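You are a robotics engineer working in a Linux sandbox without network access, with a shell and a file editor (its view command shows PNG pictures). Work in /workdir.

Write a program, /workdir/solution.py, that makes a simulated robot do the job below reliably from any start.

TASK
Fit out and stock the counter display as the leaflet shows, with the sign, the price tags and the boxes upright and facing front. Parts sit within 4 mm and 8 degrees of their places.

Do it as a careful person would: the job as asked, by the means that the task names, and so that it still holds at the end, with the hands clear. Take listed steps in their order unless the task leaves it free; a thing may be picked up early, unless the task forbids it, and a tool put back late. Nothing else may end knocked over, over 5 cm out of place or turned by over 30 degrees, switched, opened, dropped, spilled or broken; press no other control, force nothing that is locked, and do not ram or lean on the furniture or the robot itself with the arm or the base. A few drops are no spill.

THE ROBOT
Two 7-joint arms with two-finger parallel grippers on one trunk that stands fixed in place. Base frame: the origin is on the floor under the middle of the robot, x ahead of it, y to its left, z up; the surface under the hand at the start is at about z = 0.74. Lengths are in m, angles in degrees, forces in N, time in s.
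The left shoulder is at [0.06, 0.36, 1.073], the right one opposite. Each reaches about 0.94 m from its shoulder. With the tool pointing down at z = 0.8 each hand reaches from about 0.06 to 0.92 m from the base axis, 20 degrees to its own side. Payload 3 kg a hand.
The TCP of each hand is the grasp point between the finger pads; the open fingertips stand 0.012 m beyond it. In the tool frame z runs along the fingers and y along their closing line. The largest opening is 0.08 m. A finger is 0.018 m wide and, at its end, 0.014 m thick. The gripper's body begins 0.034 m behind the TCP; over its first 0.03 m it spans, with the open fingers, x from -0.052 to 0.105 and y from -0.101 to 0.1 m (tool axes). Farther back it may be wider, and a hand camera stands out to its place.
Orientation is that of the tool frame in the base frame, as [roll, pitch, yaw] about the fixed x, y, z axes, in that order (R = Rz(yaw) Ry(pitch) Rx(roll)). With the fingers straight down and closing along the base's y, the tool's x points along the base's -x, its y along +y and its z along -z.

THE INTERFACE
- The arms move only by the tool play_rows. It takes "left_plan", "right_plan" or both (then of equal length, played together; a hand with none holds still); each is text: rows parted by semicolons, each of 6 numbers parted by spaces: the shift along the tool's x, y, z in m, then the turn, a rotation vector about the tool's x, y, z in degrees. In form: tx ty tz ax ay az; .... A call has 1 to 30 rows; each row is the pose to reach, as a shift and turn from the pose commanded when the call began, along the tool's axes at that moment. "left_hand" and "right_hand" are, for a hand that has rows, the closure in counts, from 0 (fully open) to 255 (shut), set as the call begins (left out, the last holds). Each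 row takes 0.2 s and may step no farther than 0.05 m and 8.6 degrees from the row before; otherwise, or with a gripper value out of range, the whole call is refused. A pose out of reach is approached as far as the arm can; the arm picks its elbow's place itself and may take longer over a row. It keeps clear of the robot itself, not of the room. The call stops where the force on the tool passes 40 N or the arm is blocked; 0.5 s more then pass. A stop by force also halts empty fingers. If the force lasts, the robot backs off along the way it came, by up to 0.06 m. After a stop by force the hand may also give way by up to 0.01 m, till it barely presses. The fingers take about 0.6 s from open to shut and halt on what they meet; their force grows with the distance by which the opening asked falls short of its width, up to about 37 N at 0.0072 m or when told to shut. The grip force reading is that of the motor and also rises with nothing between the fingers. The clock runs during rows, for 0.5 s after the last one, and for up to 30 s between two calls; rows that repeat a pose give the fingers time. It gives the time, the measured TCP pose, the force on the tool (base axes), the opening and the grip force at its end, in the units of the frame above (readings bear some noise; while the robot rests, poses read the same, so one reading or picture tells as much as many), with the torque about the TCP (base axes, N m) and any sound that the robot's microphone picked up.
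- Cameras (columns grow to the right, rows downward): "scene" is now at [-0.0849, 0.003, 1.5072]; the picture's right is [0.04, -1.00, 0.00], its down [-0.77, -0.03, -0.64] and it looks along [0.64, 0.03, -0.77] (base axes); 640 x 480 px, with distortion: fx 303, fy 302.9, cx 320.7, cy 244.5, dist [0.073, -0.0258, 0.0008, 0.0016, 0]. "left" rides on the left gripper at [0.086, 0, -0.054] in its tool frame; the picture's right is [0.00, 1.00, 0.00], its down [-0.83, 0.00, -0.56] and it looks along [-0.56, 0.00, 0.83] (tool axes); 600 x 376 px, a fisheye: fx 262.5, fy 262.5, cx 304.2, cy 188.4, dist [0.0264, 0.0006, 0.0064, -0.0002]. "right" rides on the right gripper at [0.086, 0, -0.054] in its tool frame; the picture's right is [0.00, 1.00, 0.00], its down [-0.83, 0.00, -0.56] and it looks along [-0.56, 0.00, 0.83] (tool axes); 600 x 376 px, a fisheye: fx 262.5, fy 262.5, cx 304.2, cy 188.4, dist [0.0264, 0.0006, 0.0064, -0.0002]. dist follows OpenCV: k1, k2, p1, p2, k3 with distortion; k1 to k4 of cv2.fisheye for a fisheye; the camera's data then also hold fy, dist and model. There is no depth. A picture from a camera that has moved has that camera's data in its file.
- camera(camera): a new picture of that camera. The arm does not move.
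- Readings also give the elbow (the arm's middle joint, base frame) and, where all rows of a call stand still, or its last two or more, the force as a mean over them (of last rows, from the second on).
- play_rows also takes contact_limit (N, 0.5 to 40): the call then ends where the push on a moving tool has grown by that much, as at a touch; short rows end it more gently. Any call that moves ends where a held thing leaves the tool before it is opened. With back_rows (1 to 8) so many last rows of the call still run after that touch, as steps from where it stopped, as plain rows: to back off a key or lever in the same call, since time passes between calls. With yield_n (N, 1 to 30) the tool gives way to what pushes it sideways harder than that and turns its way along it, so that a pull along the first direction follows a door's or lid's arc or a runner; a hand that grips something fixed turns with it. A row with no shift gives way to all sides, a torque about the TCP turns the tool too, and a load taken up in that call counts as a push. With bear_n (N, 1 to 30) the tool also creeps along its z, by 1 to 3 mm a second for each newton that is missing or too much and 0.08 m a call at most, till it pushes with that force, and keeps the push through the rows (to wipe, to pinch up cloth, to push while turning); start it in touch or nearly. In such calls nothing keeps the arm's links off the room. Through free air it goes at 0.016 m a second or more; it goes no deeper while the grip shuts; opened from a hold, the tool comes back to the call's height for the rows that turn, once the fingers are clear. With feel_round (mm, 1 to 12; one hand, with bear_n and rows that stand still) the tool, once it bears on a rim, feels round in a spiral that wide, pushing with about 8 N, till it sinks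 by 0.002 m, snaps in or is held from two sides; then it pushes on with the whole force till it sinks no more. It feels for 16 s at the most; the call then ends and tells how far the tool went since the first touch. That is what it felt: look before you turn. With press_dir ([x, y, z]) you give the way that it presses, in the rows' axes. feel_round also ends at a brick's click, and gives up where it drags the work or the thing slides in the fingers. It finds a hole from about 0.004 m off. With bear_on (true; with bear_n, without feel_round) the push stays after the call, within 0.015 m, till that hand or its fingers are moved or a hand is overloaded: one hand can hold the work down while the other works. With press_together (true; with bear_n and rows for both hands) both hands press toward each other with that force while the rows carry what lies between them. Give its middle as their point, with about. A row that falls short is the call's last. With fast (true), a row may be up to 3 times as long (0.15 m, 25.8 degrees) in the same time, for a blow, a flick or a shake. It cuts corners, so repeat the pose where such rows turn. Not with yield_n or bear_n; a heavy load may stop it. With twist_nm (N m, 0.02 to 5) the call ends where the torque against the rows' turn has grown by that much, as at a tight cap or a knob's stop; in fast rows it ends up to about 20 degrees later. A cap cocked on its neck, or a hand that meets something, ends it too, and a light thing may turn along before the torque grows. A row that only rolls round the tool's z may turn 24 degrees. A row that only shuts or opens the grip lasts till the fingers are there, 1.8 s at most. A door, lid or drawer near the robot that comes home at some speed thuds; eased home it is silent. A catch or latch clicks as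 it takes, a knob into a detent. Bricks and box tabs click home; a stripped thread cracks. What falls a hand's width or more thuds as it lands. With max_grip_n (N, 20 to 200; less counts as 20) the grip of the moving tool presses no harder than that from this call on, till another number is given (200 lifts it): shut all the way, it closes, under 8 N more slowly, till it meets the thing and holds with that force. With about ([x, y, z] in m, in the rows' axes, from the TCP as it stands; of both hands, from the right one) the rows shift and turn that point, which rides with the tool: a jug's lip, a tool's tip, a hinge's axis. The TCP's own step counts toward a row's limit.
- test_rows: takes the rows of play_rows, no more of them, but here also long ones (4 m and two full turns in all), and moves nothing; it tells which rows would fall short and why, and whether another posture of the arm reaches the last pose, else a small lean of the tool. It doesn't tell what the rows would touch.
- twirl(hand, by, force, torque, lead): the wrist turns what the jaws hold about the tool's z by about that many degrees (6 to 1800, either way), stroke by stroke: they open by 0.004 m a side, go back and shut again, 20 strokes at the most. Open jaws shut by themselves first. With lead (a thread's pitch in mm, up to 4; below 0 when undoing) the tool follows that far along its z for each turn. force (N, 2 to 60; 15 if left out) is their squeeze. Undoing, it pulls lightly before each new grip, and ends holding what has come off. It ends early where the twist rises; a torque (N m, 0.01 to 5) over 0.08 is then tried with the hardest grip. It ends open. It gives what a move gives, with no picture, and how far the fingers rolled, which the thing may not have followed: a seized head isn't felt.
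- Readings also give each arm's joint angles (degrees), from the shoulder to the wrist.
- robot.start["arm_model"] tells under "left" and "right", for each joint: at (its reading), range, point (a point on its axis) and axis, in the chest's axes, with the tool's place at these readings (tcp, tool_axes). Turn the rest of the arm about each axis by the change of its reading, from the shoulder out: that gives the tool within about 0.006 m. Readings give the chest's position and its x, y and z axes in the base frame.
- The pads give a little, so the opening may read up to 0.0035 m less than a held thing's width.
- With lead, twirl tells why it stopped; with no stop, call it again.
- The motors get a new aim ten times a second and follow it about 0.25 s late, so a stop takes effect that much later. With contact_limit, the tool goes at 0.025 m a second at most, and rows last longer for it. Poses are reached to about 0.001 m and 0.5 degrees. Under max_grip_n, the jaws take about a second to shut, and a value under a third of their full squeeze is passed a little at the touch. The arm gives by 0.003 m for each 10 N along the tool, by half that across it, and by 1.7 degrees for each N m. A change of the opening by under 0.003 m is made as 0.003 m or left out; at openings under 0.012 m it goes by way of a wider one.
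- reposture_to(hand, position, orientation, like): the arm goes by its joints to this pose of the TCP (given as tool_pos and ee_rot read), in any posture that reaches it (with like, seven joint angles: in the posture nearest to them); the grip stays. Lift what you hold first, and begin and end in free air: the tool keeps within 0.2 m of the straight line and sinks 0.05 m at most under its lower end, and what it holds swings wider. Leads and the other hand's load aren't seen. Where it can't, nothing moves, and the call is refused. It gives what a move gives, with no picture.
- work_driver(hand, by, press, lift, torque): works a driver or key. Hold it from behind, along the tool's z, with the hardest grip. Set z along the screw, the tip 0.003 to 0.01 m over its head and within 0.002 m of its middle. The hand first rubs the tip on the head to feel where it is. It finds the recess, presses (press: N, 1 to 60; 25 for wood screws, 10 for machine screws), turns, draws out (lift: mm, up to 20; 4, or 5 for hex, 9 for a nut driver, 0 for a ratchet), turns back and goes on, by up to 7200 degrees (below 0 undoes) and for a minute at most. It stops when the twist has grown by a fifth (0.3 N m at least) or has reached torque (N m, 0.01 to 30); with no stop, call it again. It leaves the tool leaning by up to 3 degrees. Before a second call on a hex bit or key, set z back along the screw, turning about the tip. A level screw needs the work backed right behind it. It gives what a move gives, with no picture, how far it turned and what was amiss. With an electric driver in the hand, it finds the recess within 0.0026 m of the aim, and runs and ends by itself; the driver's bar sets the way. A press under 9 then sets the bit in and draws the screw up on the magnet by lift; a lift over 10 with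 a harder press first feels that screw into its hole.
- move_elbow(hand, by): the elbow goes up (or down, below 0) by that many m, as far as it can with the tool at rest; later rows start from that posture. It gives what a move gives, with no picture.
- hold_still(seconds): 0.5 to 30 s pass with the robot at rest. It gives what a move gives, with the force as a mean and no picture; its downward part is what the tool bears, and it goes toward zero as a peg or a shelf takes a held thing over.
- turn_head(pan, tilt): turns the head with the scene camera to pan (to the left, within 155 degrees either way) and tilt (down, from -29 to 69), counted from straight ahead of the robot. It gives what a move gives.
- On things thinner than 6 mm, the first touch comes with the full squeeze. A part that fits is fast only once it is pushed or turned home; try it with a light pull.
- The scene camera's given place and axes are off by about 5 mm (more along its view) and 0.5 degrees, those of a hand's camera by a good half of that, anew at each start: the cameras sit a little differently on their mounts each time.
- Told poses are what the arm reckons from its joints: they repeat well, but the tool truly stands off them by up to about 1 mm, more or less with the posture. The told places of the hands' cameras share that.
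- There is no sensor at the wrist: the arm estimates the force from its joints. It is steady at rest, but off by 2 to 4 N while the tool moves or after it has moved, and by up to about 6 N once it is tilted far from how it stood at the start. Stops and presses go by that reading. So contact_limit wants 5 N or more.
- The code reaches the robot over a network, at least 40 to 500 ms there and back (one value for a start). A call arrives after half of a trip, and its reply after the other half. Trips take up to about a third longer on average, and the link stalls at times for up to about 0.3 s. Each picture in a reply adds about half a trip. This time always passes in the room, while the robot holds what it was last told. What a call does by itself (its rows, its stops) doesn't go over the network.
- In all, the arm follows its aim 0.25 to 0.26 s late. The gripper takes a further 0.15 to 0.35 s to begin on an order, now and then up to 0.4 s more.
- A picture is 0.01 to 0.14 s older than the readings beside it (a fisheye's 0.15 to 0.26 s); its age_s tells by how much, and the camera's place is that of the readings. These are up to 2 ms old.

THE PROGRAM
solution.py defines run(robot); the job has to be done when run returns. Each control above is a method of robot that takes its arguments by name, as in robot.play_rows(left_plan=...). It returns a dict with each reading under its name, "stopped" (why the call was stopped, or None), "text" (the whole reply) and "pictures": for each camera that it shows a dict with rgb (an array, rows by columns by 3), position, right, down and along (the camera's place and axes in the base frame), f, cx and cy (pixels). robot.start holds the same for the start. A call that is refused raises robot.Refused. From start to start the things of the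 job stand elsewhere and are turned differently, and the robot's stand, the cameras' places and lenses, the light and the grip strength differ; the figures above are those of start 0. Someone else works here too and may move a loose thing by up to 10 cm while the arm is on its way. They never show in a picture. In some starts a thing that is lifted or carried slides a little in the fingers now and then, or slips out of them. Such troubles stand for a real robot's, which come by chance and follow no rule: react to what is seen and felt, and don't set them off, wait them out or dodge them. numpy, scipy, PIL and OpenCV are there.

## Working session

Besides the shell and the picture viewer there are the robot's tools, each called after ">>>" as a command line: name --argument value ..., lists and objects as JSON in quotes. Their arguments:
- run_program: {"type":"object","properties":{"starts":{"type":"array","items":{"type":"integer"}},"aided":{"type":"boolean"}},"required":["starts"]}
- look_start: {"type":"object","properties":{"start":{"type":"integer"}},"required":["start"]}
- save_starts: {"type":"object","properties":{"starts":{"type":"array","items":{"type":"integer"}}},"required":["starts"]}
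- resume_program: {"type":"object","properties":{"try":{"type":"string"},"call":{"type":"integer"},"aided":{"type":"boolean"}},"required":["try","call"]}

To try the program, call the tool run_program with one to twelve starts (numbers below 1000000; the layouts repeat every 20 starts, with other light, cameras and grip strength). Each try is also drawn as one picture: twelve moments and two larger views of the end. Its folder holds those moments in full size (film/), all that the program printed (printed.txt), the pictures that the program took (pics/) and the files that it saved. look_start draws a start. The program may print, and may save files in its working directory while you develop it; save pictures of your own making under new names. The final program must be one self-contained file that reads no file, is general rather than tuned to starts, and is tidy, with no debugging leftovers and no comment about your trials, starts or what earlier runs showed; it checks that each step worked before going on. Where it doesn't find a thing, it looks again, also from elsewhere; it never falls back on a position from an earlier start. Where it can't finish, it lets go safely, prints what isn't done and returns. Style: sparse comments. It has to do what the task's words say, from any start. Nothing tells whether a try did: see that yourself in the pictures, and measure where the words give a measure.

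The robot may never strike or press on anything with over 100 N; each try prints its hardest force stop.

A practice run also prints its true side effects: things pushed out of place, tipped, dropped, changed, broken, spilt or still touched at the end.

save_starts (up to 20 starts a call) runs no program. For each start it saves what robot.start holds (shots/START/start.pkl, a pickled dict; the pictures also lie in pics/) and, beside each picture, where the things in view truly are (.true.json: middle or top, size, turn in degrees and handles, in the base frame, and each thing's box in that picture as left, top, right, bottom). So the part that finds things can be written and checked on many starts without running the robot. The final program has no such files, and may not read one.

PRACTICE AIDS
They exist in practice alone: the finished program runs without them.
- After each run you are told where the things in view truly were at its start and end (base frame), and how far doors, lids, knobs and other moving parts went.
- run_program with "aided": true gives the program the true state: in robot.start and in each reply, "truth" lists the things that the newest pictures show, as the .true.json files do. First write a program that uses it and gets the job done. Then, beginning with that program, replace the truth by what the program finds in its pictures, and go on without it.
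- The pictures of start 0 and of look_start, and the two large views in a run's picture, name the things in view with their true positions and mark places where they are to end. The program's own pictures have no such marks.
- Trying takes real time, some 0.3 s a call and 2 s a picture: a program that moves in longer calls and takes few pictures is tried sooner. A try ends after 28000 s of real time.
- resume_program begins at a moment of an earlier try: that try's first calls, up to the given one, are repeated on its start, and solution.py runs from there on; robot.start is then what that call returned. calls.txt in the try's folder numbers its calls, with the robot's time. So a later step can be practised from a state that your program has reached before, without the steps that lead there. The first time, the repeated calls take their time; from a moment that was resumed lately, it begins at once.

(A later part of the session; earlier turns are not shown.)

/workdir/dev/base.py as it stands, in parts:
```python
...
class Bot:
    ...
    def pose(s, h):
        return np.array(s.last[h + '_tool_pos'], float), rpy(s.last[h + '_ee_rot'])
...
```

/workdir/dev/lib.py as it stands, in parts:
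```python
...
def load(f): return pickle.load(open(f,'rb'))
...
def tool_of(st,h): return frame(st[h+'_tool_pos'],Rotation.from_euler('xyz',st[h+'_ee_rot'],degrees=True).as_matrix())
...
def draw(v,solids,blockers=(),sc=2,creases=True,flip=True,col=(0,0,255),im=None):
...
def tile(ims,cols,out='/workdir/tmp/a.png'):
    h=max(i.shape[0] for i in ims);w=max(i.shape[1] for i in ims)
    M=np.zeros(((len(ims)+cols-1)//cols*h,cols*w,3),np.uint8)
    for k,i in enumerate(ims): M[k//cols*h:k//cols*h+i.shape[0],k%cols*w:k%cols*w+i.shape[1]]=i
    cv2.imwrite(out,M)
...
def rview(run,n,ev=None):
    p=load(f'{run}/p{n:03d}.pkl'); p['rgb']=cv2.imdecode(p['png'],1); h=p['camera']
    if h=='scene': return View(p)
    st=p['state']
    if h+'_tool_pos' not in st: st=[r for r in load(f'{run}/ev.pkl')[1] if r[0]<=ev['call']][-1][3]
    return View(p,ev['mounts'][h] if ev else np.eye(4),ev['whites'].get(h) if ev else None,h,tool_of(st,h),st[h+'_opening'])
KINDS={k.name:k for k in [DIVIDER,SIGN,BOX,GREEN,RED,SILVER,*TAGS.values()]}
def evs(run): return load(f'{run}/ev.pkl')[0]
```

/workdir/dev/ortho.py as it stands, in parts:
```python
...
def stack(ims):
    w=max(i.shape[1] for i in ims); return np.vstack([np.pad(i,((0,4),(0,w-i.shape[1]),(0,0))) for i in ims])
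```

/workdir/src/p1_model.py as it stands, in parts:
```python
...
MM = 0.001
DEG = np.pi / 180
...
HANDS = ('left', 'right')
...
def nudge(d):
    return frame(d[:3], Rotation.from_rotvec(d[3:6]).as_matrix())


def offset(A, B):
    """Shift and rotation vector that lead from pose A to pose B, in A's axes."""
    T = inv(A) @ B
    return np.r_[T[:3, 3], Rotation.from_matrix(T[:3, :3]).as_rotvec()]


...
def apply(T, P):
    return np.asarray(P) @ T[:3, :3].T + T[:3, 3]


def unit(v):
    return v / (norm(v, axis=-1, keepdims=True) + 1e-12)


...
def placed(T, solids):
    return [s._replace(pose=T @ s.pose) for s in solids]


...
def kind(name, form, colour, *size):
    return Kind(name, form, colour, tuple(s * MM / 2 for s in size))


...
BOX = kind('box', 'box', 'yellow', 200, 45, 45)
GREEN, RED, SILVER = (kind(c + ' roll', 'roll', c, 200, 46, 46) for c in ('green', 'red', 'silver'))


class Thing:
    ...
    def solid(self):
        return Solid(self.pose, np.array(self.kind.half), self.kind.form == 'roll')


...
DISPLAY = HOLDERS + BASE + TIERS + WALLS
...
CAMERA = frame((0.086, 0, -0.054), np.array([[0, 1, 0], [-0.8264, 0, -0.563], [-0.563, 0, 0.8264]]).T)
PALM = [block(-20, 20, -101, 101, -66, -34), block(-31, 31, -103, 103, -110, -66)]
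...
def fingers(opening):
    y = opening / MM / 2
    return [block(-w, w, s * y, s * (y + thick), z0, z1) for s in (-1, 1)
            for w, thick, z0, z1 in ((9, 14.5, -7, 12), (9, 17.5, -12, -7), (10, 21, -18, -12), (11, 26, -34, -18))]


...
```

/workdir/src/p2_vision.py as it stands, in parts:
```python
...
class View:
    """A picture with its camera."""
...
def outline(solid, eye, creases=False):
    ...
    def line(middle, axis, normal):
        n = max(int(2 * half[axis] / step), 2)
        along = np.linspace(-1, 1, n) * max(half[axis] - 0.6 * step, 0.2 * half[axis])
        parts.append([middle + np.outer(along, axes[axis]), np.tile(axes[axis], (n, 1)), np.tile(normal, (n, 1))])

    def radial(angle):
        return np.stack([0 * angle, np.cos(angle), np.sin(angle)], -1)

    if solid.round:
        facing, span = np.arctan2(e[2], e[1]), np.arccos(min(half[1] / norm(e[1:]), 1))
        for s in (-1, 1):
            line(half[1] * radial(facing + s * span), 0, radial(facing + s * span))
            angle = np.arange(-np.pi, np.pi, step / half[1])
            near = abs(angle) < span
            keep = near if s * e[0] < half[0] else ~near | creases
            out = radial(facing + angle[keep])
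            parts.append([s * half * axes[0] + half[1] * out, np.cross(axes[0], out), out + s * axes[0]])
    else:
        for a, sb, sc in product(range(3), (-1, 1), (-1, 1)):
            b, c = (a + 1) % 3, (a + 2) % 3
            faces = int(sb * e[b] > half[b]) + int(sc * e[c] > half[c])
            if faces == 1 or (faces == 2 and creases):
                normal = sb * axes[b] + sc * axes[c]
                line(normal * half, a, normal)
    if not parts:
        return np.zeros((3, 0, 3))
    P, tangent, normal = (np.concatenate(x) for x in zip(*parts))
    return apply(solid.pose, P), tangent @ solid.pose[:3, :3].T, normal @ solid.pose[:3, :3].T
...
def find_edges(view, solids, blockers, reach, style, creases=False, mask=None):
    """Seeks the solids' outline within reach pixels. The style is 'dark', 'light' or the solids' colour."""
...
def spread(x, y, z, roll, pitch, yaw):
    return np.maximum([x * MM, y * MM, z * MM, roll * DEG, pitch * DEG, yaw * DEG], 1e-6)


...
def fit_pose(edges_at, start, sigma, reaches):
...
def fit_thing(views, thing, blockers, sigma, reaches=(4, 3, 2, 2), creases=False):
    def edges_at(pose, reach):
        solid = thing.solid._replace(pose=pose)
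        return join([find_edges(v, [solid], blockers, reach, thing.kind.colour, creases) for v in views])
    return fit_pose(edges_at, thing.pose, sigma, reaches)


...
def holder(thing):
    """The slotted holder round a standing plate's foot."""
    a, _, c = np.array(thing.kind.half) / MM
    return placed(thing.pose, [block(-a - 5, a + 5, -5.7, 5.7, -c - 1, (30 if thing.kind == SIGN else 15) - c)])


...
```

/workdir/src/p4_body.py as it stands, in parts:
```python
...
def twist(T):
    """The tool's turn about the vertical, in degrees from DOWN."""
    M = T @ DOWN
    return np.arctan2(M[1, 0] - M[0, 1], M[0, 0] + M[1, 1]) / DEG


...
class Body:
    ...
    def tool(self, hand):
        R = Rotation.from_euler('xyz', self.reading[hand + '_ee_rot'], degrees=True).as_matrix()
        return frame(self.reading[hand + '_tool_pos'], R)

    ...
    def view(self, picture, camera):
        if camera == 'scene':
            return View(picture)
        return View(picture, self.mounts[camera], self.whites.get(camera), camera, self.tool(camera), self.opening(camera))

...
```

```bash
cd /workdir; for s in 42 43; do grep -E "^[a-z]|lifted|hover" runs/011_start$s/log.txt | sed -E 's/ p[0-9]+ #[0-9]+//; s/F\[[^]]*\]//; s/ c[0-9.]+//; s/rel.*//' | tr '\n' ' ' | sed -E 's/ +/ /g; s/ ((upper|lower|sign|yellow|green|white|red|box|silver)[a-z ,]*:)/\n\1/g; s/(lifted|hover) op//g' ; echo; done; cat runs/011_start43/printed.txt; sed -n 1,3p runs/011_start43/calls.txt; grep -il "thud\|slip\|left the" runs/011*/calls.txt
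```

```text
upper divider: l s0 cam+1 ln-0 rl0 3.8 true[-0.6 0.4 0.0] y0 t0 3.8 true[0.6 -0.6 -0.1] y-0 t0
lower divider: r s-1 cam-1 ln0 rl0 3.8 true[0.7 0.6 0.5] y0 t0 3.8 true[-1.4 -0.2 0.4] y-0 t0
sign: l s-25 cam-1 ln0 rl0 2.7 true[-0.6 0.9 0.3] y0 t0 2.7 true[-1.4 0.3 0.4] y-0 t0
yellow tag: l s2 cam-1 ln0 rl0 2.7 true[-0.5 0.4 0.2] y-0 t1 2.7 true[-0.2 -0.1 0.5] y-1 t0
green tag: r s0 cam+1 ln-0 rl0 2.7 true[0.7 0.3 -0.2] y0 t0 2.7 true[1.0 0.7 -0.2] y0 t0
white tag: r s4 cam+1 ln3 rl0 2.7 true[0.7 0.0 -0.3] y0 t0 2.7 true[0.6 -0.3 -0.3] y0 t0
red tag: r s4 cam+1 ln-0 rl0 2.7 true[1.1 0.6 0.3] y-1 t0 2.7 true[1.5 0.6 -0.1] y-0 t0
box, back: l s-40 cam-1 ln0 rl0 44.8 true[-0.6 0.3 0.4] y0 t0 44.8 true[-0.7 0.2 0.3] y0 t0
box, front: l s-33 cam-1 ln0 rl0 44.8 true[-0.1 0.3 0.4] y-0 t0 44.8 true[0.0 -0.3 0.6] y-1 t0
box, top back: l s-33 cam-1 ln0 rl0 44.8 true[-0.2 -0.4 -0.2] y0 t0 44.8 true[-0.7 0.3 0.0] y-0 t0
box, top front: l s-86 cam-1 ln0 rl0 44.8 true[-1.2 0.0 0.4] y0 t0 44.8 true[-0.9 -0.1 0.4] y0 t0
green roll, back: r s37 cam+1 ln-2 rl-1 43.2 43.2
green roll, front: r s49 cam+1 ln0 rl-0 43.2 43.2
green roll, top: r s40 cam+1 ln0 rl-4 43.2 43.2
red roll, back: r s68 cam+1 ln-0 rl28 42.7 42.7
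red roll, front: r s51 cam+1 ln-0 rl14 42.7 true[-3.8 86.7 -34.6] y4 t75 42.7
silver roll, back: l s-58 cam+1 ln9 rl36 45.7 true[1.8 -0.3 -2.3] y-1 t74 45.7 true[-1.3 1.6 -2.1] y2 t112
silver roll, front: l s-54 cam-1 ln0 rl7 45.7 true[-2.4 0.1 -0.1] y-0 t90 45.7 true[-2.4 0.5 0.2] y0 t83
red roll, top: r s24 cam+1 ln-0 rl11 42.5 true[-1.6 0.2 0.4] y-0 t75 42.5 true[1.6 0.0 0.5] y-1 t63
silver roll, top: l s-26 cam-1 ln-1 rl16 45.7 true[1.3 0.7 0.0] y-0 t45 45.7 true[0.7 0.0 0.2] y0 t28 real 642 s cpu 71 
upper divider: l s1 cam-1 ln0 rl0 3.6 true[-1.8 0.0 0.3] y-0 t0 3.6 true[-1.6 0.4 -0.7] y-0 t0
lower divider: r s1 cam-1 ln0 rl0 3.6 true[0.4 -0.4 0.0] y-0 t0 3.6 true[-0.1 -0.5 -0.1] y-0 t0
sign: l s-51 cam-1 ln18 rl0 2.9 true[-1.6 0.5 0.0] y1 t0 2.9 true[-1.7 0.1 -0.6] y0 t0
yellow tag: l s-0 cam-1 ln0 rl0 2.5 true[-2.1 0.5 -0.4] y0 t0 2.5 true[-1.9 -0.6 0.2] y1 t0
green tag: r s0 cam+1 ln-0 rl0 2.5 true[1.1 0.0 0.3] y-0 t0 2.5 true[0.6 0.2 0.2] y-0 t0
white tag: l s-0 cam-1 ln0 rl0 2.5 true[-1.7 0.0 -0.2] y-0 t0 2.5 true[-1.9 -0.1 -0.3] y-0 t0
red tag: r s0 cam+1 ln-0 rl0 2.5 true[0.6 -0.2 -0.2] y-0 t0 2.5 true[0.3 -0.0 0.2] y-0 t0
box, back: l s-39 cam-1 ln0 rl0 45.0 true[-0.8 -0.0 -0.1] y-0 t0 44.6 true[-0.9 -0.7 0.4] y-0 t0
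box, front: l s-33 cam-1 ln0 rl0 45.0 true[-0.7 1.1 -0.5] y0 t0 45.0 true[-0.9 0.2 0.3] y1 t0
box, top back: l s-33 cam-1 ln0 rl0 44.6 true[-1.0 0.2 -0.0] y-0 t0 44.6 true[-1.5 -0.2 -0.5] y-0 t0
box, top front: l s-69 cam-1 ln0 rl0 45.0 true[-0.8 1.4 0.6] y0 t0 45.0 true[-1.3 1.0 0.5] y1 t0
green roll, back: r s41 cam+1 ln-0 rl2 42.8 42.8
green roll, front: r s49 cam+1 ln0 rl-0 42.8 42.8
green roll, top: r s34 cam+1 ln0 rl-1 42.8 42.8
red roll, back: l s68 cam+1 ln-3 rl30 42.1 true[-0.8 0.9 -0.1] y-0 t75 42.1 true[0.6 0.2 -0.5] y-0 t45
red roll, front: r s50 cam+1 ln-0 rl16 42.1 42.1 true[0.9 65.4 -31.8] y0 t62
silver roll, back: l s-60 cam-1 ln2 rl31 45.7 true[0.6 0.2 -0.2] y0 t75 45.7 true[0.6 -2.3 2.6] y-2 t44
silver roll, front: l s-50 cam-1 ln0 rl8 45.7 true[-1.6 0.3 0.0] y0 t90 45.7 true[-2.6 1.0 -4.2] y1 t82
red roll, top: r s27 cam+1 ln-0 rl11 42.1 42.1 true[1.0 30.9 -65.3] y0 t62
silver roll, top: l s-24 cam-1 ln0 rl15 45.7 true[-1.4 0.7 0.8] y0 t45 45.7 true[-2.0 -0.4 0.2] y-0 t30 real 697 s cpu 74 
1 3.7 s play_rows
2 8.1 s play_rows
3 8.4 s camera
```

```bash
cd /workdir; cat > tmp/u3.py <<'EOF'
exec(open('/workdir/dev/lib.py').read())
ims=[]
for run,i in (('runs/011_start43',16),('runs/011_start43',17),('runs/011_start42',16)):
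  E=evs(run)
  for what in ('gripped','lifted','hover'):
    e=[e for e in E if e['what']==what][i]; v=rview(run,e['pic'],e); t=Thing(KINDS[e['kind']],v.tool@inv(e['grip']))
    ims.append(draw(v,[t.solid],sc=1)[:300,90:-90])
tile(ims,3)
EOF
python3 tmp/u3.py
```

```text
(no output)
```

View /workdir/tmp/a.png

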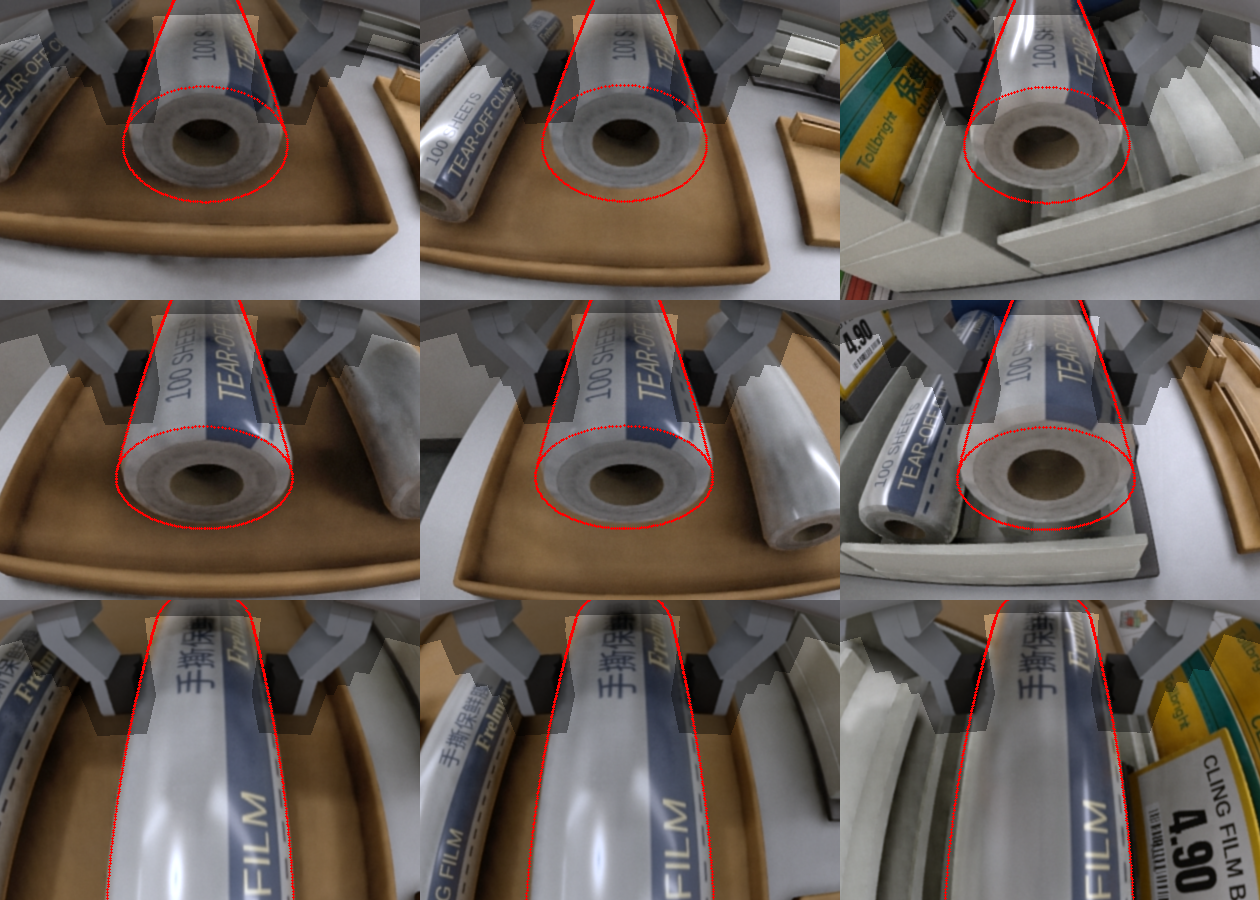

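```bash
cd /workdir; python3 - <<'EOF'
s=open('src/p2_vision.py').read()
old=s[s.index("    def radial(angle):"):s.index("    else:\n        for a, sb, sc")]
new='''    def radial(angle):
        return np.stack([0 * angle, np.cos(angle), np.sin(angle)], -1)

    if solid.round:
        facing, span = np.arctan2(e[2], e[1]), np.arccos(min(half[1] / norm(e[1:]), 1))
        out = radial(np.arange(-np.pi, np.pi, step / half[1]))
        for s in (-1, 1):
            line(half[1] * radial(facing + s * span), 0, radial(facing + s * span))
            rim = s * (half[0] - BEVEL) * axes[0] + (half[1] - BEVEL) * out
            outward, endward = ((e - rim) * out).sum(1), s * (e - rim)[:, 0]
            normal = unit(abs(endward)[:, None] * out + abs(outward)[:, None] * s * axes[0])
            parts.append([x[outward * endward < 0] for x in (rim + BEVEL * normal, np.cross(axes[0], out), normal)])
'''
s=s.replace(old,new)
open('src/p2_vision.py','w').write(s)
s=open('src/p1_model.py').read()
s=s.replace("for c in ('green', 'red', 'silver'))\n","for c in ('green', 'red', 'silver'))\nBEVEL = 4 * MM\n")
open('src/p1_model.py','w').write(s)
EOF
cat >> dev/lib.py <<'EOF'
NAMES = {'sign': 'header sign', 'divider': 'shelf divider', 'box': 'mini cling film box', 'silver roll': 'mini cling film roll', 'red roll': 'snack bag roll'}
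def true_of(e,pose,lim=0.02):
    name=NAMES.get(e['kind'],e['kind'].replace(' tag',' price tag'))
    c=[t for t in e['truth'] or [] if t['name']==name and norm(np.array(t['centre'])-pose[:3,3])<lim]
    return c[0] if c else None
def world(e,skip=True):
    ths=[Thing(KINDS[k],p) for i,(k,p) in enumerate(e['things']) if not(skip and i==e.get('index'))]
    return placed(e['display'],DISPLAY)+[t.solid for t in ths]
RUNS=sorted(glob.glob('/workdir/runs/01[01]_*'))
def each(whats,form=None,runs=None):
    for run in runs or RUNS:
        E,R=load(run+'/ev.pkl')
        for e in E:
            if e['what'] in whats and (form is None or KINDS[e['kind']].form in form):
                p=load(f"{run}/p{e['pic']:03d}.pkl"); p['rgb']=cv2.imdecode(p['png'],1); h=p['camera']; st=p['state']
                if h+'_tool_pos' not in st: st=[r for r in R if r[0]<=e['call']][-1][3]
                e['run']=run; e['R']=R; e['E']=E
                yield e,View(p,e['mounts'][h],e['whites'].get(h),h,tool_of(st,h),st[h+'_opening'])
EOF
cat > tmp/u4.py <<'EOF'
exec(open('/workdir/dev/lib.py').read())
D=list(each(('pre','post'),('roll',)))
for BEVEL in (1e-5,0.003,0.005,0.007):
  res={}
  for e,v in D:
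    k=KINDS[e['kind']]; t=Thing(k,e['pose'])
    f=fit_thing([v],t,world(e),spread(5,5,0.3,0,0,3),(6,4,3,2,2))
    tr=true_of(e,f.pose)
    toward=np.sign((v.eye-f.pose[:3,3])@f.pose[:3,0]) ; toward=np.sign(v.tool[:3,0]@f.pose[:3,0])
    err=apply(inv(f.pose),tr['centre'])[0]*toward/MM if tr else np.nan
    res.setdefault((k.name,e['what']),[]).append((err,f.support,f.error[0]/MM))
  print(BEVEL)
  for key,r in sorted(res.items()):
    r=np.array(r); print('  ',key,'err %.1f+-%.1f max %.1f'%(np.nanmean(r[:,0]),np.nanstd(r[:,0]),np.nanmax(abs(r[:,0]))) if not np.isnan(r[:,0]).all() else '','sup %.2f min %.2f'%(r[:,1].mean(),r[:,1].min()),'se %.1f'%r[:,2].max())
EOF
python3 tmp/u4.py
```

```text
1e-05
   ('green roll', 'post')  sup 0.70 min 0.56 se 0.6
   ('green roll', 'pre')  sup 0.83 min 0.74 se 0.7
   ('red roll', 'post') err 0.6+-0.5 max 1.3 sup 0.72 min 0.34 se 0.4
   ('red roll', 'pre') err 1.3+-1.0 max 2.4 sup 0.80 min 0.72 se 0.7
   ('silver roll', 'post') err 1.1+-1.6 max 3.1 sup 0.70 min 0.50 se 0.8
   ('silver roll', 'pre') err 1.0+-1.9 max 6.6 sup 0.85 min 0.75 se 0.8
0.003
   ('green roll', 'post')  sup 0.72 min 0.53 se 0.6
   ('green roll', 'pre')  sup 0.93 min 0.84 se 0.7
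   ('red roll', 'post') err 0.3+-0.5 max 1.0 sup 0.80 min 0.61 se 0.3
   ('red roll', 'pre') err 1.0+-0.9 max 1.9 sup 0.92 min 0.85 se 0.4
   ('silver roll', 'post') err 0.9+-1.0 max 2.8 sup 0.75 min 0.52 se 0.7
   ('silver roll', 'pre') err 1.2+-1.1 max 5.2 sup 0.96 min 0.76 se 0.6
0.005
   ('green roll', 'post')  sup 0.71 min 0.50 se 0.7
   ('green roll', 'pre')  sup 0.92 min 0.81 se 0.6
   ('red roll', 'post') err 0.3+-0.6 max 1.1 sup 0.75 min 0.61 se 0.3
   ('red roll', 'pre') err 1.0+-0.9 max 1.9 sup 0.92 min 0.85 se 0.4
   ('silver roll', 'post') err 0.9+-0.9 max 2.5 sup 0.78 min 0.55 se 0.5
   ('silver roll', 'pre') err 1.1+-1.0 max 4.2 sup 0.97 min 0.85 se 0.6
0.007
   ('green roll', 'post')  sup 0.69 min 0.55 se 0.5
   ('green roll', 'pre')  sup 0.86 min 0.74 se 0.6
   ('red roll', 'post') err -0.2+-0.8 max 1.3 sup 0.69 min 0.56 se 0.4
   ('red roll', 'pre') err 0.9+-1.0 max 1.9 sup 0.88 min 0.78 se 0.4
   ('silver roll', 'post') err 1.0+-0.9 max 2.5 sup 0.78 min 0.54 se 0.5
   ('silver roll', 'pre') err 1.0+-1.2 max 5.1 sup 0.92 min 0.87 se 0.5
```

```bash
cd /workdir; cat > tmp/u5.py <<'EOF'
exec(open('/workdir/dev/lib.py').read())
res={}; ims=[]
for e,v in each(('pre',)):
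    k=KINDS[e['kind']]; t=Thing(k,e['pose'])
    bl=world(e)+(holder(t) if k.form=='plate' else [])
    f=fit_thing([v],t,bl,spread(5,5,0.3,0,0,3),(6,4,3,2,2),creases=k==BOX)
    tr=true_of(e,f.pose)
    if not tr: continue
    d=(np.array(tr['centre'])-f.pose[:3,3])/MM
    res.setdefault((e['run'][-2:],v.hand),[]).append(np.r_[d@v.tool[:3,:2],d[:2]])
    if abs(d@f.pose[:3,0])>2.8: ims.append(draw(v,[Thing(k,f.pose).solid],sc=2)[:,350:-350]); print(e['run'],e['pic'],d)
for key,r in sorted(res.items()):
    r=np.array(r); print(key,len(r),r.mean(0),r.std(0))
tile(ims[:3],3)
EOF
python3 tmp/u5.py
```

```text
/workdir/runs/011_start44 109 [-4.51 -1.23  0.23]
('13', 'left') 11 [ 0.98 -0.35 -0.95  0.49] [0.49 0.59 0.55 0.5 ]
('13', 'right') 4 [ 0.19  0.25 -0.23 -0.18] [0.18 0.25 0.27 0.19]
('41', 'left') 11 [ 0.85  0.13 -0.69  0.65] [0.48 0.68 0.57 0.46]
('41', 'right') 4 [ 1.29  0.22 -0.79 -1.66] [0.7  1.18 0.32 0.37]
('42', 'left') 10 [ 0.82  0.02 -0.79  0.3 ] [0.45 0.43 0.51 0.3 ]
('42', 'right') 5 [ 0.91  0.43 -0.99 -0.8 ] [0.39 0.89 0.51 0.24]
('43', 'left') 12 [ 1.48  0.3  -1.04  1.12] [0.55 0.76 0.58 0.71]
('43', 'right') 3 [ 0.4   0.72 -0.74 -0.36] [0.3  0.2  0.22 0.29]
('44', 'left') 10 [ 0.89  0.04 -0.48  0.39] [0.61 0.46 0.69 0.73]
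('44', 'right') 5 [ 1.38  1.45 -2.1  -0.82] [1.6  0.58 1.32 0.69]
('45', 'left') 10 [0.34 1.16 0.25 1.23] [0.78 0.44 0.68 0.47]
('45', 'right') 5 [-1.18 -0.23  0.44  1.29] [0.25 0.91 0.67 0.15]
('46', 'left') 10 [ 0.19  0.22 -0.13  0.  ] [0.65 0.34 0.72 0.3 ]
('46', 'right') 5 [ 0.46 -0.24  0.23 -0.  ] [0.36 0.18 0.17 0.59]
```

```bash
cd /workdir; cat > tmp/u6.py <<'EOF'
exec(open('/workdir/dev/lib.py').read())
def fit_held(view, kind, grip, reaches=(14, 9, 6, 4, 3, 2)):
    hand = placed(view.tool, fingers(view.opening) + PALM)
    def edges_at(T, reach):
        return find_edges(view, [Thing(kind, T @ inv(grip)).solid], hand, reach, kind.colour, kind.form != 'roll', MASK(view))
    return fit_pose(edges_at, view.tool, spread(5, 0.5, 5, 0.3, 5, 0.3), reaches)
D=list(each(('hover',)))
rng=np.random.default_rng(0)
for name,MASK in (('usable',lambda v:v.usable),('frame',lambda v:v.in_frame)):
  res={}
  for e,v in D:
    k=KINDS[e['kind']]; g=e['grip']
    f=fit_held(v,k,g); T=f.pose@inv(g)
    tr=true_of(e,T)
    err=(np.array(tr['centre'])-T[:3,3])@v.tool[:3,:3]/MM if tr else np.full(3,np.nan)
    d=offset(v.tool,f.pose)/([MM]*3+[DEG]*3)
    g2=g@nudge(np.r_[rng.normal()*3*MM,0,rng.normal()*3*MM,0,rng.normal()*4*DEG,0])
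    f2=fit_held(v,k,g2); d2=offset(f.pose@inv(g)@g,f2.pose@inv(g2)@g)/([MM]*3+[DEG]*3)
    res.setdefault(k.name if k.name[-3:]!='tag' else 'tag',[]).append(np.r_[d[[0,2,4]],err[[0,2]],d2[[0,2,4]],f.support,f2.support,f.error[[0,2]]/MM,f.error[4]/DEG])
  print(name,' (dx dz dpitch | errx errz | recov x z p | sup sup2 | se)')
  for key,r in sorted(res.items()):
    r=np.array(r); print('%-12s'%key,'mean',np.nanmean(r,0)[:5].round(1),'sd',np.nanstd(r,0)[:8].round(1),'sup',r[:,8].mean().round(2),r[:,8].min().round(2),r[:,9].min().round(2),np.median(r[:,10:],0).round(1))
EOF
python3 tmp/u6.py 2>&1 | grep -v -i warn
```

```text
  r=np.array(r); print('%-12s'%key,'mean',np.nanmean(r,0)[:5].round(1),'sd',np.nanstd(r,0)[:8].round(1),'sup',r[:,8].mean().round(2),r[:,8].min().round(2),r[:,9].min().round(2),np.median(r[:,10:],0).round(1))
  var = nanvar(a, axis=axis, dtype=dtype, out=out, ddof=ddof,
usable  (dx dz dpitch | errx errz | recov x z p | sup sup2 | se)
box          mean [-0.7  0.3 -1.9  1.8  1.6] sd [1.3 1.2 2.3 1.4 3.6 2.4 2.5 3.2] sup 0.74 0.51 0.28 [0.2 0.3 0.1]
divider      mean [-0.6  0.2  0.4  1.1 -0.1] sd [1.6 3.9 0.8 1.3 3.8 1.9 2.2 3.8] sup 0.99 0.97 0.58 [1.  2.  0.6]
green roll   mean [-1.5  1.6  0.9  nan  nan] sd [1.6 1.4 1.7 nan nan 4.3 1.5 1.1] sup 0.72 0.53 0.43 [0.3 0.4 0.2]
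red roll     mean [-2.7  4.3 -1.2  6.2 -2.1] sd [2.7 1.9 2.5 1.6 1.1 2.1 1.1 1.2] sup 0.73 0.62 0.5 [0.3 0.5 0.3]
sign         mean [-0.9  0.5  0.3  1.4 -0.6] sd [0.4 0.7 0.1 0.8 0.8 2.  1.3 0.4] sup 1.0 1.0 0.9 [0.5 2.  0.2]
silver roll  mean [-0.4 -1.2  0.   0.5  1.1] sd [2.  0.7 1.4 2.  1.3 3.  1.6 1.2] sup 0.77 0.59 0.56 [0.3 0.4 0.3]
tag          mean [-0.2 -0.7  0.5  0.8  0.6] sd [1.3 0.9 1.5 1.4 1.  2.7 3.2 2.6] sup 0.94 0.22 0.28 [2.5 4.1 3.7]
frame  (dx dz dpitch | errx errz | recov x z p | sup sup2 | se)
box          mean [-0.6  0.2 -1.6  1.7  1.4] sd [0.8 1.  2.2 1.  2.9 1.6 0.6 0.7] sup 0.72 0.48 0.47 [0.2 0.3 0.1]
divider      mean [-0.3 -0.6  0.2  0.9  0.6] sd [1.6 3.8 0.8 1.2 3.7 2.9 0.4 3.6] sup 0.97 0.8 0.8 [0.9 1.8 0.5]
green roll   mean [-1.7  1.9  0.7  nan  nan] sd [1.6 1.2 1.6 nan nan 2.1 2.7 2.7] sup 0.72 0.54 0.31 [0.3 0.4 0.2]
red roll     mean [-1.9  3.1  0.1  4.  -2.9] sd [1.9 0.9 1.1 0.9 1.1 3.4 1.1 1.1] sup 0.72 0.64 0.35 [0.3 0.4 0.3]
sign         mean [-1.   1.   0.2  1.7 -1.1] sd [0.4 1.3 0.1 0.8 1.4 3.3 1.4 1.6] sup 0.99 0.94 0.93 [0.4 1.8 0.2]
silver roll  mean [-0.5 -1.1 -0.1  0.6  1.2] sd [1.9 0.6 1.1 1.9 0.9 2.7 0.6 1. ] sup 0.77 0.57 0.55 [0.3 0.4 0.2]
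tag          mean [ 0.2 -1.8  0.5  0.4  1.6] sd [1.  1.3 1.3 1.2 1.2 1.6 1.1 3.2] sup 0.92 0.7 0.71 [0.7 0.9 1. ]
```

```bash
cd /workdir; cat > tmp/u7.py <<'EOF'
exec(open('/workdir/dev/lib.py').read())
def fit_held(view, kind, grip, reaches=(14, 9, 6, 4, 3, 2)):
    hand = placed(view.tool, fingers(view.opening) + PALM)
    def edges_at(T, reach):
        return find_edges(view, [Thing(kind, T @ inv(grip)).solid], hand, reach, kind.colour, kind.form != 'roll', view.in_frame)
    return fit_pose(edges_at, view.tool, spread(5, 0.5, 5, 0.3, 5, 0.3), reaches)
ims=[]
for i,(e,v) in enumerate(each(('hover',),runs=RUNS[2:4])):
    if i in (1,3,7,10,15,20,25,28,31):
        k=KINDS[e['kind']]; g=e['grip']; f=fit_held(v,k,g); v.usable[:]=1
        print(k.name,offset(v.tool,f.pose)/([MM]*3+[DEG]*3),f.support)
        im=draw(v,[Thing(k,v.tool@inv(g)).solid],sc=2,flip=False)
        im=draw(v,[Thing(k,f.pose@inv(g)).solid],sc=2,col=(0,255,0),im=im)
        ims.append(im[:640,470:-470] if k.form=='plate' else im[:640,370:-370])
M=np.concatenate([np.concatenate([i for i in ims if i.shape[1]<300]+[[i for i in ims if i.shape[1]>300][0]],1)[:,:1500]]); N=np.concatenate([i for i in ims if i.shape[1]>300][1:4],1)
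tile([M,N],1)
EOF
python3 tmp/u7.py
```

```text
divider [-1.05  0.98  1.19  0.06  0.36  0.13] 1.0
yellow tag [-0.85  0.39 -1.1   0.35  0.07  0.25] 0.8975265017667845
box [-1.78  0.42  1.32  0.09  0.27  0.14] 0.9257425742574258
box [-0.36  0.39  1.78 -0.12 -5.27 -0.17] 0.6101083032490975
red roll [-4.12 -0.73  3.98  0.02 -0.02  0.06] 0.6606217616580311
divider [-0.79 -0.67  1.22  0.05  0.65  0.08] 0.9835164835164835
white tag [ 0.92  0.15 -3.33 -0.   -0.82 -0.29] 0.8299319727891157
box [-0.16 -0.25 -1.48  0.08 -1.74  0.24] 0.5507487520798668
green roll [-4.49 -0.79  2.54  0.02  2.49  0.14] 0.7855579868708972
```

View /workdir/tmp/a.png

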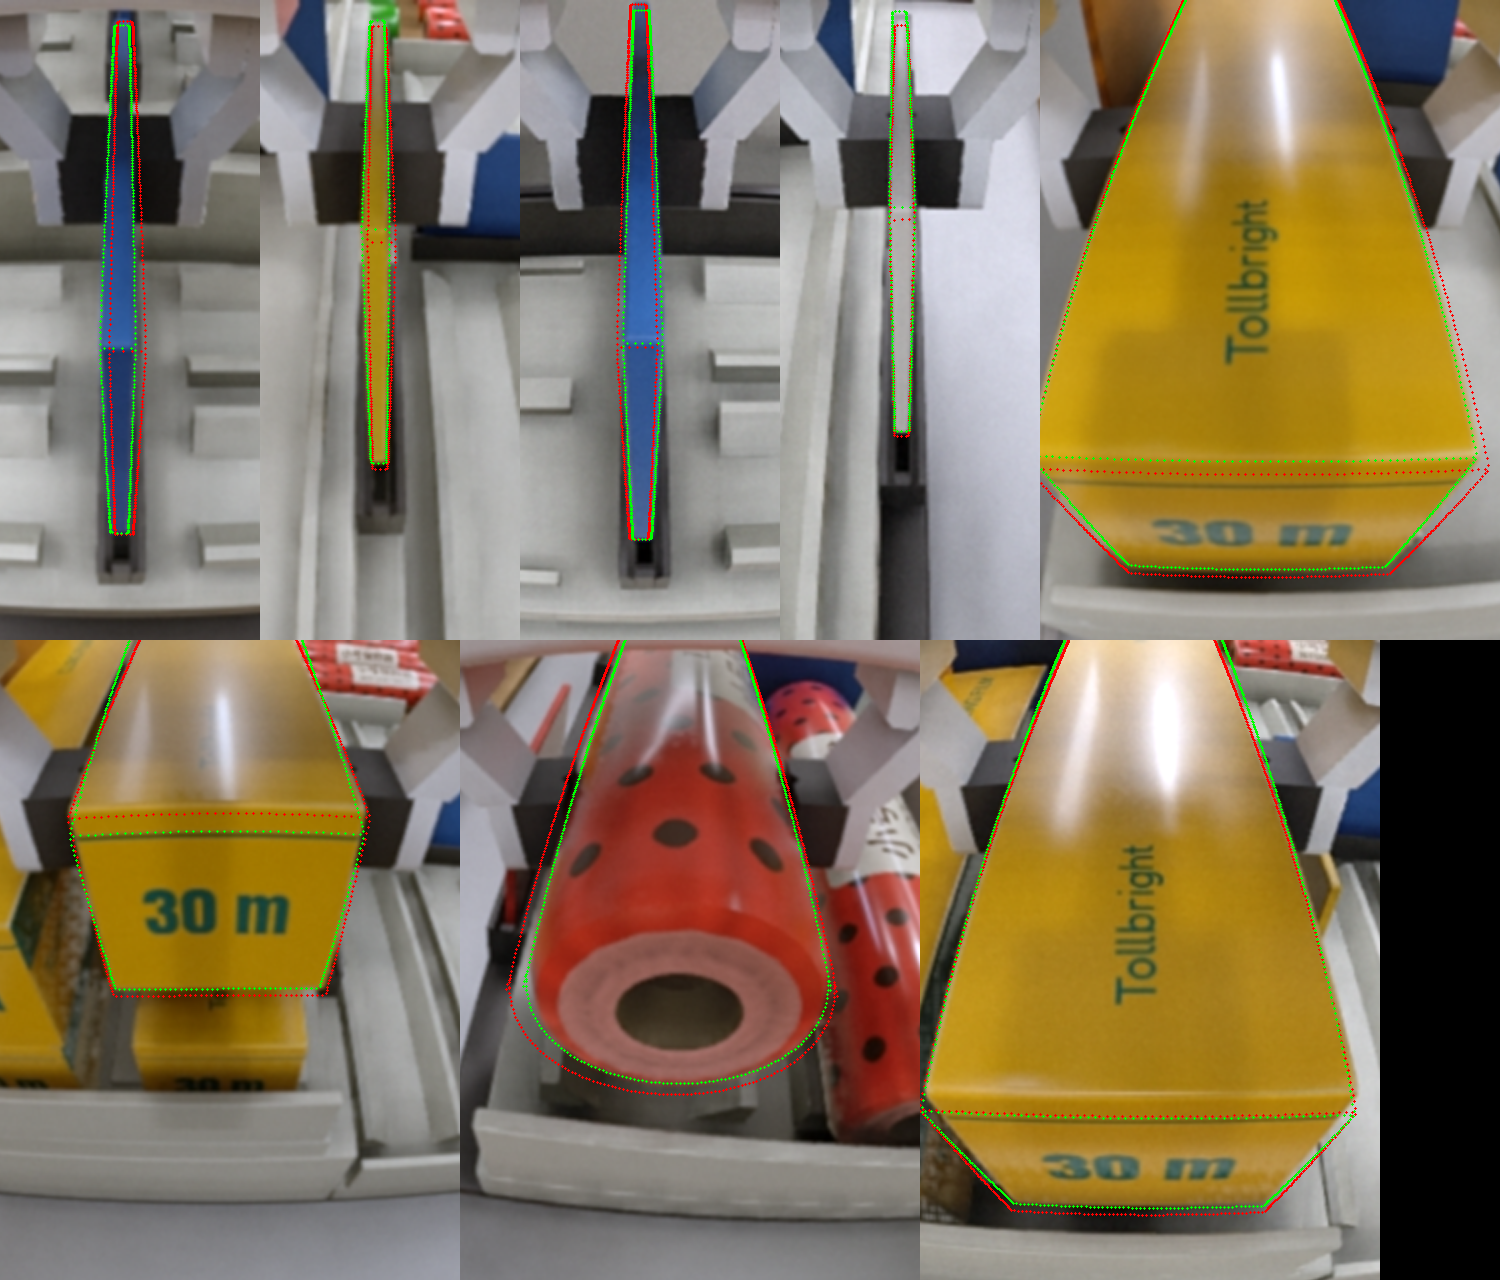

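```bash
cd /workdir; cat > tmp/u8.py <<'EOF'
exec(open('/workdir/dev/lib.py').read())
import warnings; warnings.simplefilter('ignore')
def fit_held(view, kind, grip, reaches=(14, 9, 6, 4, 3, 2),bl=[]):
    hand = placed(view.tool, fingers(view.opening) + PALM)+bl
    def edges_at(T, reach):
        return find_edges(view, [Thing(kind, T @ inv(grip)).solid], hand, reach, kind.colour, kind.form == 'plate', view.in_frame)
    return fit_pose(edges_at, view.tool, spread(5, 1, 5, 0.3, 5, 0.3), reaches)
U=np.array([MM]*3+[DEG]*3)
G=list(each(('gripped',))); L=list(each(('lifted',))); H=list(each(('hover',)))
res={}
for (e0,v0),(e1,v1),(e2,v2) in zip(G,L,H):
    k=KINDS[e0['kind']]; g=e0['grip']
    f=[offset(v.tool,fit_held(v,k,g).pose)/U for v in (v0,v1,v2)]
    res.setdefault(k.name if k.name[-3:]!='tag' else 'tag',[]).append(np.r_[(f[1]-f[0])[[0,2,4]],(f[2]-f[0])[[0,2,4]],(f[2]-f[1])[[0,2,4]],(f[2]-f[1])[1]])
for key,r in sorted(res.items()):
    r=np.array(r); print('%-12s'%key,'rms',np.sqrt((r**2).mean(0)).round(1),'max',abs(r).max(0).round(1))
EOF
python3 tmp/u8.py
```

```text
box          rms [0.2 0.4 0.3 0.5 0.6 0.3 0.5 0.6 0.3 0.6] max [0.6 1.  0.7 1.  1.4 0.8 1.1 1.9 0.6 1.2]
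divider      rms [1.2 1.  1.7 2.2 4.2 1.7 1.7 4.  1.  1. ] max [ 2.9  2.6  3.8  6.3 14.8  3.4  5.5 14.2  3.1  1.9]
green roll   rms [0.3 0.8 1.  1.1 1.4 1.8 1.1 1.4 2.  1.1] max [0.7 3.6 4.5 2.1 4.7 5.2 2.4 4.9 5.3 1.9]
red roll     rms [0.3 0.6 0.8 1.3 1.  1.5 1.2 1.  1.3 0.9] max [0.9 1.8 1.8 2.6 2.7 3.4 1.9 3.2 4.1 1.9]
sign         rms [1.7 1.7 1.4 2.4 1.1 1.4 2.4 1.8 1.3 0.2] max [3.5 2.9 2.9 5.3 2.1 3.  5.4 3.3 2.3 0.3]
silver roll  rms [1.1 0.6 0.8 2.4 1.4 1.2 1.9 1.  1.1 0.5] max [4.9 1.4 1.9 6.6 3.5 3.4 5.6 2.5 3.2 0.9]
tag          rms [3.  1.4 2.7 2.7 1.2 3.2 1.  1.3 1.3 0.2] max [5.8 4.3 6.3 5.3 2.8 8.3 3.  4.  3.2 0.6]
```

```bash
cd /workdir; cat > tmp/u9.py <<'EOF'
exec(open('/workdir/dev/lib.py').read())
U=np.array([MM]*3+[DEG]*3)
res={}
for e,v in each(('pre','near','gripped','lifted','hover','post'),runs=RUNS[:4]):
    res.setdefault((e['what'],v.hand),[]).append(offset(v.tool,v.told@inv(CAMERA))/U)
for key,r in sorted(res.items()):
    r=np.array(r); print(key,r.mean(0),r.std(0),abs(r).max(0)[:3])
for n in range(4):
    s=load(f'shots/{n}/start.pkl')
    for h in HANDS: print(n,h,offset(tool_of(s,h),View(s['pictures'][h]).told@inv(CAMERA))/U)
EOF
python3 tmp/u9.py
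```

```text
('gripped', 'left') [ 0.31  0.02 -0.38 -0.    0.04 -0.06] [0.58 0.39 0.38 0.06 0.06 0.05] [1.94 0.91 1.02]
('gripped', 'right') [-0.27 -0.04  0.43  0.01  0.05 -0.05] [0.61 0.73 0.18 0.05 0.05 0.05] [1.36 1.28 0.82]
('hover', 'left') [ 0.33  0.29 -0.39 -0.    0.03 -0.06] [0.58 0.37 0.34 0.05 0.05 0.06] [1.75 0.94 1.03]
('hover', 'right') [-0.27 -0.41  0.49  0.    0.05 -0.06] [0.53 0.55 0.21 0.05 0.05 0.05] [1.47 1.13 1.12]
('lifted', 'left') [ 0.29  0.03 -0.32 -0.    0.04 -0.05] [0.6  0.37 0.37 0.05 0.05 0.05] [2.01 0.76 0.93]
('lifted', 'right') [-0.21 -0.06  0.44  0.01  0.05 -0.06] [0.56 0.79 0.17 0.05 0.05 0.05] [1.19 1.44 0.8 ]
('near', 'left') [ 0.31 -0.01 -0.42 -0.    0.05 -0.06] [0.54 0.34 0.35 0.05 0.05 0.06] [1.95 0.73 1.01]
('near', 'right') [-0.24 -0.04  0.41  0.01  0.06 -0.05] [0.65 0.8  0.15 0.05 0.06 0.05] [1.58 1.39 0.65]
('post', 'left') [ 0.33  0.34 -0.36  0.01  0.03 -0.05] [0.62 0.33 0.3  0.05 0.07 0.05] [1.51 0.81 0.94]
('post', 'right') [-0.29 -0.44  0.49  0.02  0.07 -0.05] [0.44 0.63 0.24 0.04 0.06 0.05] [1.09 1.29 1.05]
('pre', 'left') [ 0.3   0.01 -0.39  0.01  0.04 -0.05] [0.58 0.4  0.39 0.05 0.05 0.05] [1.94 0.86 1.1 ]
('pre', 'right') [-0.27 -0.04  0.42  0.02  0.05 -0.05] [0.6  0.75 0.22 0.05 0.06 0.05] [1.27 1.37 0.84]
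0 left [-0.11  0.82 -0.8   0.01 -0.   -0.18]
0 right [ 1.29  0.48  0.49  0.01 -0.01 -0.13]
1 left [-0.16  0.29 -0.63  0.02  0.04  0.03]
1 right [ 0.72  0.53  0.55  0.06  0.03 -0.06]
2 left [ 0.16  0.57 -0.75 -0.02 -0.03 -0.03]
2 right [ 1.02  0.15  0.38 -0.03  0.02 -0.02]
3 left [ 0.07  0.61 -0.38 -0.02  0.08 -0.03]
3 right [ 1.61  0.39  0.62 -0.05  0.11  0.01]
```

```bash
cd /workdir; cat > tmp/u10.py <<'EOF'
exec(open('/workdir/dev/lib.py').read())
G=list(each(('lifted',),('plate','box'))); H=list(each(('hover',),('plate','box')))
X=[];Y=[];rows=[]
for (e0,v0),(e1,v1) in zip(G,H):
    d=[];r=[]
    for e,v in ((e0,v0),(e1,v1)):
        T=v.tool@inv(e['grip']); tr=true_of(e,T)
        d.append((v.told[:3,3]-(v.tool@CAMERA)[:3,3])/MM); r.append((np.array(tr['centre'])-T[:3,3])/MM if tr else np.full(3,np.nan))
    # in tool frame
    X.append(d[1]@v1.tool[:3,:3]-d[0]@v0.tool[:3,:3]); Y.append(r[1]@v1.tool[:3,:3]-r[0]@v0.tool[:3,:3])
    if e0['run'][-2:] in('13','43') and len(rows)<40: print(e0['run'][-2:],v0.hand[0],v0.tool[:3,3],round(twist(v0.tool)),d[0],'|',v1.tool[:3,3],round(twist(v1.tool)),d[1])
X=np.array(X);Y=np.array(Y);ok=~np.isnan(Y).any(1)
for i in range(3): print(i,X[ok,i].std(),Y[ok,i].std(),np.polyfit(X[ok,i],Y[ok,i],1),np.corrcoef(X[ok,i],Y[ok,i])[0,1])
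EOF
python3 tmp/u10.py
```

```text
13 r [ 0.36 -0.14  0.84] 90 [ 0.53  0.41 -0.25] | [0.68 0.04 0.92] 3 [ 0.4   0.57 -0.15]
13 l [0.36 0.2  0.84] -90 [0.45 0.3  0.6 ] | [0.53 0.03 0.85] 3 [0.18 0.06 0.7 ]
13 l [0.36 0.06 0.94] -90 [0.29 0.2  0.45] | [0.74 0.07 1.01] -87 [0.25 0.1  0.65]
13 l [ 0.3  -0.13  0.83] -90 [0.16 0.11 0.5 ] | [0.6  0.15 0.89] -87 [ 0.31 -0.18  0.45]
13 r [0.3  0.09 0.83] 90 [ 0.8  0.6 -0.3] | [ 0.61 -0.07  0.89] 93 [ 0.68  0.53 -0.3 ]
13 l [ 0.3  -0.02  0.83] -90 [ 0.35 -0.1   0.7 ] | [0.45 0.14 0.83] -87 [0.26 0.22 0.45]
13 r [0.3  0.2  0.83] 90 [ 0.55  0.37 -0.4 ] | [ 0.46 -0.08  0.83] 94 [ 0.77  0.66 -0.19]
13 l [0.6  0.56 0.82] -2 [0.42 0.19 0.5 ] | [0.7  0.2  0.89] -87 [0.32 0.14 0.75]
13 l [0.6  0.41 0.82] -2 [ 0.06 -0.16  0.45] | [0.64 0.18 0.89] -87 [0.4  0.24 0.75]
13 l [0.6  0.48 0.82] 0 [ 0.21 -0.21  0.65] | [0.7  0.19 0.93] -87 [0.29 0.03 0.45]
13 l [0.55 0.33 0.82] 0 [ 0.11 -0.04  0.75] | [0.63 0.24 0.93] -87 [0.27 0.11 0.55]
43 l [0.44 0.23 0.84] -94 [-0.04 -0.51  0.65] | [0.75 0.08 0.92] 0 [-0.09 -0.54  0.55]
43 r [ 0.42 -0.12  0.84] 86 [ 0.76 -0.27 -0.2 ] | [0.6  0.07 0.86] 0 [ 0.71  0.04 -0.5 ]
43 l [0.44 0.11 0.94] -93 [-0.34 -0.25  0.39] | [0.82 0.13 1.01] -89 [ 0.05 -0.36  0.62]
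43 l [ 0.36 -0.11  0.83] -93 [ 0.23 -0.06  0.1 ] | [0.68 0.19 0.89] -89 [-0.31 -0.07  0.55]
43 r [0.38 0.11 0.83] 86 [ 0.76 -0.43 -0.5 ] | [ 0.68 -0.04  0.89] 90 [ 0.99 -0.43 -0.2 ]
43 l [0.37 0.   0.83] -94 [ 0.11 -0.23  0.35] | [0.53 0.19 0.83] -90 [-0.1  -0.13  0.65]
43 r [0.39 0.22 0.83] 86 [ 0.82 -0.51 -0.25] | [ 0.53 -0.04  0.83] 90 [ 0.99 -0.22 -0.15]
43 l [0.64 0.62 0.82] 2 [-0.35 -0.22  0.65] | [0.78 0.23 0.89] -90 [-0.09  0.01  0.45]
43 l [0.66 0.47 0.82] 3 [-0.19 -0.53  0.35] | [0.72 0.22 0.89] -90 [-0.23  0.01  0.5 ]
43 l [0.65 0.55 0.82] 4 [-0.04 -0.49  0.55] | [0.78 0.22 0.94] -90 [-0.26 -0.4   0.75]
43 l [0.63 0.39 0.82] 5 [-0.27 -0.31  0.45] | [0.72 0.26 0.94] -90 [ 0.21 -0.27  0.5 ]
0 0.40044915669399156 0.5394880734214864 [-0.37  0.05] -0.27332487131621347
1 0.5449284818463492 0.47854619614205285 [ 0.14 -0.21] 0.16452794358192085
2 0.22447848724124486 0.4350018920270672 [0.5  0.01] 0.25624359110931666
```

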